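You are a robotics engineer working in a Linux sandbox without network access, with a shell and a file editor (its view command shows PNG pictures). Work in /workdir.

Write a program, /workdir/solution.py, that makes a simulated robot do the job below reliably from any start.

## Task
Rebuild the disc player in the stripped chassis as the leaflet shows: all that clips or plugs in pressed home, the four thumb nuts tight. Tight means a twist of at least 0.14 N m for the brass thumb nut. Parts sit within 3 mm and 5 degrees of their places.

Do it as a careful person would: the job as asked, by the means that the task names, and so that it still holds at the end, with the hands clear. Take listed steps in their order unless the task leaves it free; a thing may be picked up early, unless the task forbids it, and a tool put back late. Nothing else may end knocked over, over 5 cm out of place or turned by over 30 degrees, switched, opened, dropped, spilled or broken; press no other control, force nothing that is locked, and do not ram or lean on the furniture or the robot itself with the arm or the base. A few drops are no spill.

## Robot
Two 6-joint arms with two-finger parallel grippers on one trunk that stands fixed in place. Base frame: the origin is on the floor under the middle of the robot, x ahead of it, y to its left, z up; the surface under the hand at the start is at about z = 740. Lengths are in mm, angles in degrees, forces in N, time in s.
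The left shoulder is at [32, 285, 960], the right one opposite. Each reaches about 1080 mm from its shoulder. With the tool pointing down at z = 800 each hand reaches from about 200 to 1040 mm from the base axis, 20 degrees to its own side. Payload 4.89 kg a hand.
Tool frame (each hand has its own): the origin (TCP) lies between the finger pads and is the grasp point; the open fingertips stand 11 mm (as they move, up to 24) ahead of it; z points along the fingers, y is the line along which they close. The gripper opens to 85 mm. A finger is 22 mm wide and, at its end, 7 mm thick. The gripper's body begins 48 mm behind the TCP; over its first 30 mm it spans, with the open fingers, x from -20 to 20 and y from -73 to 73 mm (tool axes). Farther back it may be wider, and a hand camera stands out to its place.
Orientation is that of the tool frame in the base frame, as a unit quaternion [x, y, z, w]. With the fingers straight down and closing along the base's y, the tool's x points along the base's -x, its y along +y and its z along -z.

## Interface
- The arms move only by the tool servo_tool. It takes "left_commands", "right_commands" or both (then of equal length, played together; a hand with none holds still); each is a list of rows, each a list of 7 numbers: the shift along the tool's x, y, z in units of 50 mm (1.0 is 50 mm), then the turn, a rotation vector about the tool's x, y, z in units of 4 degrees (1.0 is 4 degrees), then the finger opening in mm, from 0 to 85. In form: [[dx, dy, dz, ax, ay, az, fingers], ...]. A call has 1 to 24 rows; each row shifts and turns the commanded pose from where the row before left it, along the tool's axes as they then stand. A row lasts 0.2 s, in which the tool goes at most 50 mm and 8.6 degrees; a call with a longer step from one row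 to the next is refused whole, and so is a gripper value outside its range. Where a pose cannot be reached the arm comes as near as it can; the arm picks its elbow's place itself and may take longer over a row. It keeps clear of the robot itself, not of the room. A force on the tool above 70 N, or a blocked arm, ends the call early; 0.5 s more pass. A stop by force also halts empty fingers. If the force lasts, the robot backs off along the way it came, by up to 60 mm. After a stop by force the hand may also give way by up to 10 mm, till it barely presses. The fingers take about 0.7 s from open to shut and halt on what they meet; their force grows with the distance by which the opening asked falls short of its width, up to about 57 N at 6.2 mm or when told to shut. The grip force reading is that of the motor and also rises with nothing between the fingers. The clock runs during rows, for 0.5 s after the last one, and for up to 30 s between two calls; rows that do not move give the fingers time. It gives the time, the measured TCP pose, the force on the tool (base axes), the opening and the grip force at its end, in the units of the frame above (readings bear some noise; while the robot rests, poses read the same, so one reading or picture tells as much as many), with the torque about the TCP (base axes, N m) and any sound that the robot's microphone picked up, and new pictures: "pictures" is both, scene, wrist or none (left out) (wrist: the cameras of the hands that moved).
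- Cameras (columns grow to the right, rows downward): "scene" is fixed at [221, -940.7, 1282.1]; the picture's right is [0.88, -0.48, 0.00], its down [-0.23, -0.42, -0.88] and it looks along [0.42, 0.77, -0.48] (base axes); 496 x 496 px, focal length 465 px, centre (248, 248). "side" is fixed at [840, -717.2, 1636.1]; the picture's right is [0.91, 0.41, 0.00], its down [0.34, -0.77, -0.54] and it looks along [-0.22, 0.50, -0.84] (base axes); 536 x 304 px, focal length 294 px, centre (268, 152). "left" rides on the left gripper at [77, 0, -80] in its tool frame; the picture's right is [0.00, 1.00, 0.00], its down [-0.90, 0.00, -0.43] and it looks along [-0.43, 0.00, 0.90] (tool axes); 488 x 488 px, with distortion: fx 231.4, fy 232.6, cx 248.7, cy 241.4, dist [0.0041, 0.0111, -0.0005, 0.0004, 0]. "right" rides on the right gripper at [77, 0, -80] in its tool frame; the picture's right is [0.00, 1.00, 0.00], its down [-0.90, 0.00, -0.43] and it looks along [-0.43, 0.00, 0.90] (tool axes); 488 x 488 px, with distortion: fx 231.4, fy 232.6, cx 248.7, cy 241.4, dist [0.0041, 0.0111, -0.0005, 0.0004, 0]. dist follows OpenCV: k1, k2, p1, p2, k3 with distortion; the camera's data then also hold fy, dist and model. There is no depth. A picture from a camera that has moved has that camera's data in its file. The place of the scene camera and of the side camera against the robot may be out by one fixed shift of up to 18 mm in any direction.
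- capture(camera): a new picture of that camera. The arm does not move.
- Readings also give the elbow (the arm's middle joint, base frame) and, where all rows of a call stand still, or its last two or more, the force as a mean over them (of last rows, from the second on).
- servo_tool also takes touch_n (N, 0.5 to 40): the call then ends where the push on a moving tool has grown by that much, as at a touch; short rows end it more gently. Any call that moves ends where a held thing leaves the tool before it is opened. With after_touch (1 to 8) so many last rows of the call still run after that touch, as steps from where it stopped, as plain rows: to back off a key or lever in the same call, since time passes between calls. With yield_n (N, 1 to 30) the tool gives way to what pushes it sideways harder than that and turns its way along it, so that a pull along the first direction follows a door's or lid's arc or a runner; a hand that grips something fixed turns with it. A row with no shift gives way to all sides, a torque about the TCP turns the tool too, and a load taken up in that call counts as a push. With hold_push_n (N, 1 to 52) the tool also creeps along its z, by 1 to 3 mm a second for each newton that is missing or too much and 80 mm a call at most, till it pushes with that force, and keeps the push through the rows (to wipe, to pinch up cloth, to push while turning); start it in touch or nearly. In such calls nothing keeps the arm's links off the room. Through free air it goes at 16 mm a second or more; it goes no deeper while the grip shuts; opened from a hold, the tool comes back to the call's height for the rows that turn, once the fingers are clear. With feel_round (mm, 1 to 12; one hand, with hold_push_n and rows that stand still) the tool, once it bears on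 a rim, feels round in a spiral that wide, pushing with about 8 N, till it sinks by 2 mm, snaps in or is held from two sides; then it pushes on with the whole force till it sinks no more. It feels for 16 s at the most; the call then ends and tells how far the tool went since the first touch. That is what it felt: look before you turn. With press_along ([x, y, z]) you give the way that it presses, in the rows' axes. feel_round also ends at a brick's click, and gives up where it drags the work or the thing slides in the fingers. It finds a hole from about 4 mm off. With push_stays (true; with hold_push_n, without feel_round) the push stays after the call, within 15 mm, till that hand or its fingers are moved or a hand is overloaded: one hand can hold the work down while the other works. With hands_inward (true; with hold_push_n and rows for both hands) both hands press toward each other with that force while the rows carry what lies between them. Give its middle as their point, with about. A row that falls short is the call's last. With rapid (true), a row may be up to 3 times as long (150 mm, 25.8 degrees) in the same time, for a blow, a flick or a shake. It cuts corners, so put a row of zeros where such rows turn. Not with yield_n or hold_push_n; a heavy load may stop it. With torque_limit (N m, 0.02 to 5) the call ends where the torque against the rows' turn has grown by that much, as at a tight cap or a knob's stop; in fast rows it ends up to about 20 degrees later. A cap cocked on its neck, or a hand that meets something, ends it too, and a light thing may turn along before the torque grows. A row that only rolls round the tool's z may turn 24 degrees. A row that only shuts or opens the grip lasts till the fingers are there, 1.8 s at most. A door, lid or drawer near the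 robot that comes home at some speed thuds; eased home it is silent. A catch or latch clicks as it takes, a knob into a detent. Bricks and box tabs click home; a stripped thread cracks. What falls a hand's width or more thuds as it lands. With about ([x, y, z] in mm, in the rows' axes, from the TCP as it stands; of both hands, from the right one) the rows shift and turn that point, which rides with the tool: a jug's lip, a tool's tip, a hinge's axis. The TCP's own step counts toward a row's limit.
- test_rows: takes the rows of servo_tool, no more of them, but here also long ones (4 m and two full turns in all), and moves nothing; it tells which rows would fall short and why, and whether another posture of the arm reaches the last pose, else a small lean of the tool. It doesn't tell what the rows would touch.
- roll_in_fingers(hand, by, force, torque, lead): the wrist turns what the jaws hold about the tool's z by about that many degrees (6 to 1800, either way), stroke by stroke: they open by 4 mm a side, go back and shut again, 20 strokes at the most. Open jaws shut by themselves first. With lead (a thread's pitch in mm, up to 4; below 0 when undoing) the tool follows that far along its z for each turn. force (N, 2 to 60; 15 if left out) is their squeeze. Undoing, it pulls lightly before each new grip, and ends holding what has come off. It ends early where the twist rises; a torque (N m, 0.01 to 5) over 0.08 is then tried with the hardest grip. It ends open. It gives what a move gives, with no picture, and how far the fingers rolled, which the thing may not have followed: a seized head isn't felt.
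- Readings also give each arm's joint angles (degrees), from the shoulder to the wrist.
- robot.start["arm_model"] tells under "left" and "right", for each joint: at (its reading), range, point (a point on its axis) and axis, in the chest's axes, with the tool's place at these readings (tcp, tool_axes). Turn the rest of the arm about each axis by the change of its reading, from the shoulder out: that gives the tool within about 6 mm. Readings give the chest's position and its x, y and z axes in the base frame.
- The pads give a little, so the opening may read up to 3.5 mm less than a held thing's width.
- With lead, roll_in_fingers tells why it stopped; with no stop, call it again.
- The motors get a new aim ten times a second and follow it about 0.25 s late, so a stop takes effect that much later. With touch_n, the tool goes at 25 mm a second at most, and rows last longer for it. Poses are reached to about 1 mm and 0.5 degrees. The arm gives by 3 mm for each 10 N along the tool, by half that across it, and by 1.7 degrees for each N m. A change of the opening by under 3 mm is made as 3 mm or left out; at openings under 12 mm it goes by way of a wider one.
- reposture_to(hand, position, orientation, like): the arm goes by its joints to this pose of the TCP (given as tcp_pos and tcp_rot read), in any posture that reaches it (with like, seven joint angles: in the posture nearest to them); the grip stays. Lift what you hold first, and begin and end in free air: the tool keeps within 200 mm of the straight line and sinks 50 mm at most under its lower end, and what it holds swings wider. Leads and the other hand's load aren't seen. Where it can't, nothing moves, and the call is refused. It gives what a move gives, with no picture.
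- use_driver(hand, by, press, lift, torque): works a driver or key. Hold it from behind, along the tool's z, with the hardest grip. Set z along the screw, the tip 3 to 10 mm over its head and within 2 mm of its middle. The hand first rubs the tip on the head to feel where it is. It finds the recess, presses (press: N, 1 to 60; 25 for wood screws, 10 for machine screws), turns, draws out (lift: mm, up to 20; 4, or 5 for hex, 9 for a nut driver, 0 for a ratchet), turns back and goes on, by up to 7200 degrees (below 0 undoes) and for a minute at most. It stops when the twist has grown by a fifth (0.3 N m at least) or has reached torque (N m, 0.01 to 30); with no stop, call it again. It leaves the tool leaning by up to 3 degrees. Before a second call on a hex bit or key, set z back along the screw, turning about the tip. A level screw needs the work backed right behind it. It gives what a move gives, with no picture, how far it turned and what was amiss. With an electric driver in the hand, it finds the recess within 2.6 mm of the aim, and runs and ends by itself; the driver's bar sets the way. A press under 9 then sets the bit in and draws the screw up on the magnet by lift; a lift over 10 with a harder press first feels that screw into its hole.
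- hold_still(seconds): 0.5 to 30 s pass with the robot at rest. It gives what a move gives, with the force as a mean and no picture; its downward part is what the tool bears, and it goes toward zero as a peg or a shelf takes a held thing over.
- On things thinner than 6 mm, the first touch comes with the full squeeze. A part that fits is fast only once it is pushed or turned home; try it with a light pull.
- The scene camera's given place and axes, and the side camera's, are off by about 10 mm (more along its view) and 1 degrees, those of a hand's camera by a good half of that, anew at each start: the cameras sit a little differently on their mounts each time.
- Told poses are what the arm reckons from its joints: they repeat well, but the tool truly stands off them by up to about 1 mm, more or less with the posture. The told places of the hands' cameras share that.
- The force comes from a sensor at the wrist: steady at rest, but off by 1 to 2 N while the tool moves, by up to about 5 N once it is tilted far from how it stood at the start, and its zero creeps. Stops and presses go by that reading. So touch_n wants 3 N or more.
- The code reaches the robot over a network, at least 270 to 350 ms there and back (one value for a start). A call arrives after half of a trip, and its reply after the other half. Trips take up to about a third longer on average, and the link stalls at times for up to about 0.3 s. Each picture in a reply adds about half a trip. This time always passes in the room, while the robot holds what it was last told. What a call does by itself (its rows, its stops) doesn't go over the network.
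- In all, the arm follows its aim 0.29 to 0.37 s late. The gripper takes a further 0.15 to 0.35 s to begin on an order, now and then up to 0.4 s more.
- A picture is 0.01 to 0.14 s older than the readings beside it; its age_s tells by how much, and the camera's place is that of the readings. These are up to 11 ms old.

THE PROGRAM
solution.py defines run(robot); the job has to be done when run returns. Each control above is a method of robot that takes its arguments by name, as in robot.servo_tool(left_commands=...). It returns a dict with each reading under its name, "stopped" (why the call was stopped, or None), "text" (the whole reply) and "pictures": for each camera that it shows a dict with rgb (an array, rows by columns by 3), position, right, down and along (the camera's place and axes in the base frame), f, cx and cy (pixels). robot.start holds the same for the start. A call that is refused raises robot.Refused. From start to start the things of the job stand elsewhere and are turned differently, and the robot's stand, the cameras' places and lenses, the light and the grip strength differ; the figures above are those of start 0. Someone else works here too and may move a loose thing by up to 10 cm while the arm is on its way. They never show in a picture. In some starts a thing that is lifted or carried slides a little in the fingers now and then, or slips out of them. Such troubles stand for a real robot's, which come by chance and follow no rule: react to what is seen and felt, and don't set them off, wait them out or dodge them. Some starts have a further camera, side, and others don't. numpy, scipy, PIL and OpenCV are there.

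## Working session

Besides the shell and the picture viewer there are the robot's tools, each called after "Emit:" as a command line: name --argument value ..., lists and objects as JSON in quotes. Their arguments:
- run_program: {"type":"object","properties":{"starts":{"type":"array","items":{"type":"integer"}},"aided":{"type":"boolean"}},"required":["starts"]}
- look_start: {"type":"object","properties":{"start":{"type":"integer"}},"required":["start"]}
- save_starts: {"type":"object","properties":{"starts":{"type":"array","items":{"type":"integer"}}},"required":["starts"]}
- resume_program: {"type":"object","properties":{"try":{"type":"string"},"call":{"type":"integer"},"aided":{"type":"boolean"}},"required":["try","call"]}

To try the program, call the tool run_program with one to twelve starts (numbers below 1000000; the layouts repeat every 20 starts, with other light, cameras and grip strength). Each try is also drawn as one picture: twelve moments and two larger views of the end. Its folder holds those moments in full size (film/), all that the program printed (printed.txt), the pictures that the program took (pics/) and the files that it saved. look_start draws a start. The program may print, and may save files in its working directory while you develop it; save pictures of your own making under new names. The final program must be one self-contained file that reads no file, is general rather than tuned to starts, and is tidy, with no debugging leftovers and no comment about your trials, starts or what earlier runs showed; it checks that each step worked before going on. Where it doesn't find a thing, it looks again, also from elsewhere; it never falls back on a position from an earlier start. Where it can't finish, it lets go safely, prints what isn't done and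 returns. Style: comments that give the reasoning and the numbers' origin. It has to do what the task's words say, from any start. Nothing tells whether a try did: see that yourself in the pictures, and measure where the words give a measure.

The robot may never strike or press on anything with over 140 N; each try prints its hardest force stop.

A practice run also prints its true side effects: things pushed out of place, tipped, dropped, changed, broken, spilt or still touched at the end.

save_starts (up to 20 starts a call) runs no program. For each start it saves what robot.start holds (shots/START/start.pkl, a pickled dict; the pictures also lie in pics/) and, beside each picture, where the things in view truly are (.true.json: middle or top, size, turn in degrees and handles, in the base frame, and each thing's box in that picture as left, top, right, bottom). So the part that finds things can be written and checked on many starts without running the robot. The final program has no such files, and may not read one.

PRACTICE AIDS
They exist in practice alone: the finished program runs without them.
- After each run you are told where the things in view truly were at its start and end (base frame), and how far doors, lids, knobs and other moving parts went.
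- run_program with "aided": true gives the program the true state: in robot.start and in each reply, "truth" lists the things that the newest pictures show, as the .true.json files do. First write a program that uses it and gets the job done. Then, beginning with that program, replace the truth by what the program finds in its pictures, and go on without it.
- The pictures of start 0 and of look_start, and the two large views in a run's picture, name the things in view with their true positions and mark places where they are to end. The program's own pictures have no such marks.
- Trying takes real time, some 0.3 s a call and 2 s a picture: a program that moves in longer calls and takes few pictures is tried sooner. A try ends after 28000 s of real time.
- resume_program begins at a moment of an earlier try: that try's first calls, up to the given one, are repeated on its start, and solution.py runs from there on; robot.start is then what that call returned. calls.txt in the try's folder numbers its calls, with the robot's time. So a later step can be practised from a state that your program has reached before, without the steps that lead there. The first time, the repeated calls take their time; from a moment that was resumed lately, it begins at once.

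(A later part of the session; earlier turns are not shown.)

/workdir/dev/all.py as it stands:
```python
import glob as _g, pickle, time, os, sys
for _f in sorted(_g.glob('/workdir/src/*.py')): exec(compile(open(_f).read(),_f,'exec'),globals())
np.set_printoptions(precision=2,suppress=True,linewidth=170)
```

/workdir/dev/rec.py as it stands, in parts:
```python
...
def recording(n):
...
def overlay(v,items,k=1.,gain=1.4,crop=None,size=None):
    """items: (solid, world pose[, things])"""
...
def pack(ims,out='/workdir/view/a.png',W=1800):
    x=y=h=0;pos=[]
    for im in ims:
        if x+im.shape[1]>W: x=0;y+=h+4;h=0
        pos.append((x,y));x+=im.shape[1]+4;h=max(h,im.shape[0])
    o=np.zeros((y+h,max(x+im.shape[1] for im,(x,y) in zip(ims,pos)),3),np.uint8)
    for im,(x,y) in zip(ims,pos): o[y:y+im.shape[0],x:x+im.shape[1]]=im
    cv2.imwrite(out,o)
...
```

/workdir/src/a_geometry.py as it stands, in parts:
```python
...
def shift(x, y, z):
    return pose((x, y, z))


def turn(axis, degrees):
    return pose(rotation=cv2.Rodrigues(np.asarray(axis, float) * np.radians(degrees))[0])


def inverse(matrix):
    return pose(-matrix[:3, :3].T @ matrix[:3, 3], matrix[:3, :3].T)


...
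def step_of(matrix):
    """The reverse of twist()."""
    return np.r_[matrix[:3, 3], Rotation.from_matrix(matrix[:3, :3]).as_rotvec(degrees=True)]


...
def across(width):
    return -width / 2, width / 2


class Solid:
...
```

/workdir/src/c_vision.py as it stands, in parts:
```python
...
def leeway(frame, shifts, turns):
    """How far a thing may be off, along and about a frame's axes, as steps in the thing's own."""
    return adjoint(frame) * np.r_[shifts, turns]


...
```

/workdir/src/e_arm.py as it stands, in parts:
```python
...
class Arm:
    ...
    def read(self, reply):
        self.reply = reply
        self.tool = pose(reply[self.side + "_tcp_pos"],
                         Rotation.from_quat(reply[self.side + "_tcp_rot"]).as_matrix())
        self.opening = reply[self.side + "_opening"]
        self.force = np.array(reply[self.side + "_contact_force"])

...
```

View /workdir/view/a.png

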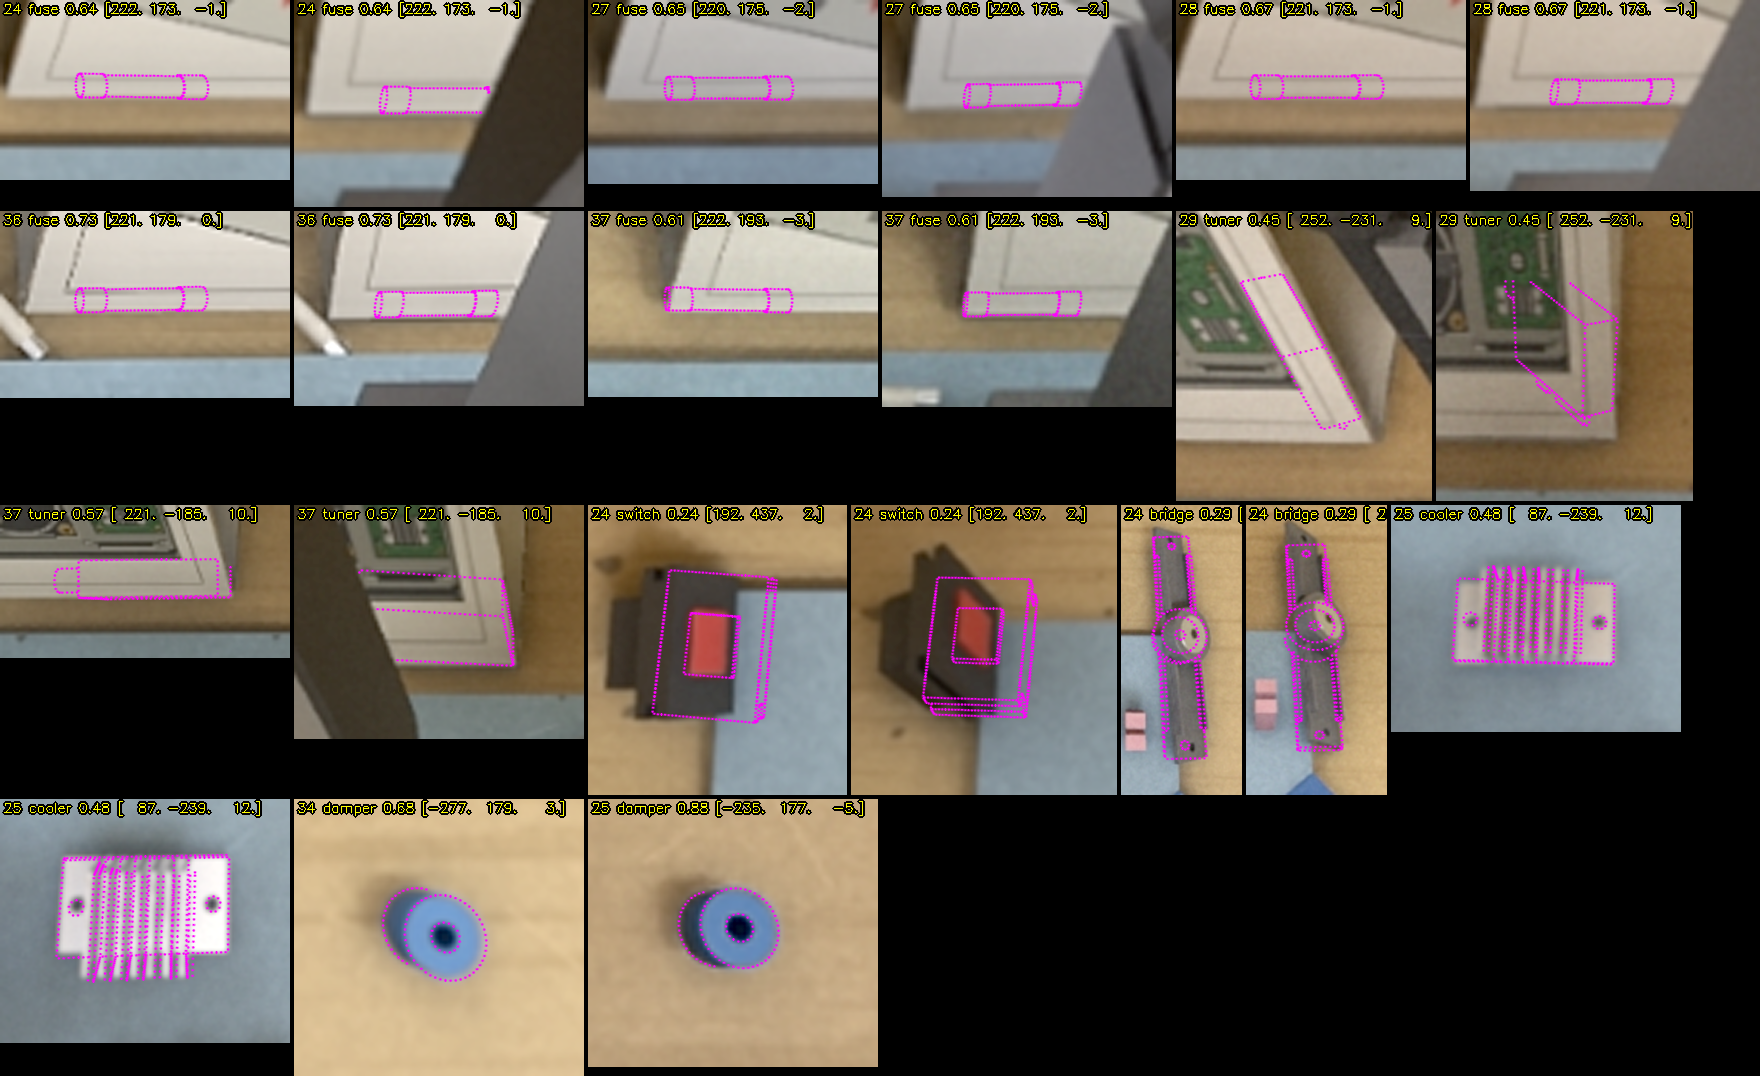

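```bash
cd /workdir && cat > dev/t_leaf.py <<'E'
exec(open('/workdir/dev/rec.py').read())
ims=[]
SH=Solid(box("paper",(0,.3),across(420),(0,297)))
for n in (20,23,26,29,31,36,37):
    D,E,V=recording(n);F=D['frame'];vs=[v for h in V for v in V[h]]
    p=F@shift(220,0,-8)@turn(Y,27.5);th=[(CHASSIS,F),(PANEL,F@shift(157,40,0))]
    for r in(25,14,8): p,w=fit(SH,p,vs,leeway(np.eye(4),(4,6,2),(.1,2,.5)),th,reach=r)
    print(n,step_of(inverse(F)@p),w)
    if n in(20,36):
        for v in (V['left'][1],V['left'][9],V['right'][9]): ims.append(overlay(v,[(SH,p,th)],k=1.2))
pack(ims)
E
python dev/t_leaf.py
```

```text
20 [221.22  10.1   -3.22   0.07  29.69  -0.51] 0.6110792519067489
23 [218.14  -1.12  -3.55  -0.04  29.82  -0.32] 0.5897151118721716
26 [225.23 -18.84  -2.43  -0.18  29.96   0.47] 0.6609516797337714
29 [204.35   1.42  -0.32  -0.06  34.62  -0.07] 0.31067667341878064
31 [218.19  -0.49  -1.84   0.25  30.18  -0.21] 0.6094706286224447
36 [217.79  -0.92  -2.13   0.2   29.28  -0.02] 0.6625997688125255
37 [218.52  -0.34  -3.12   0.02  29.88  -0.11] 0.6872166825485261
```

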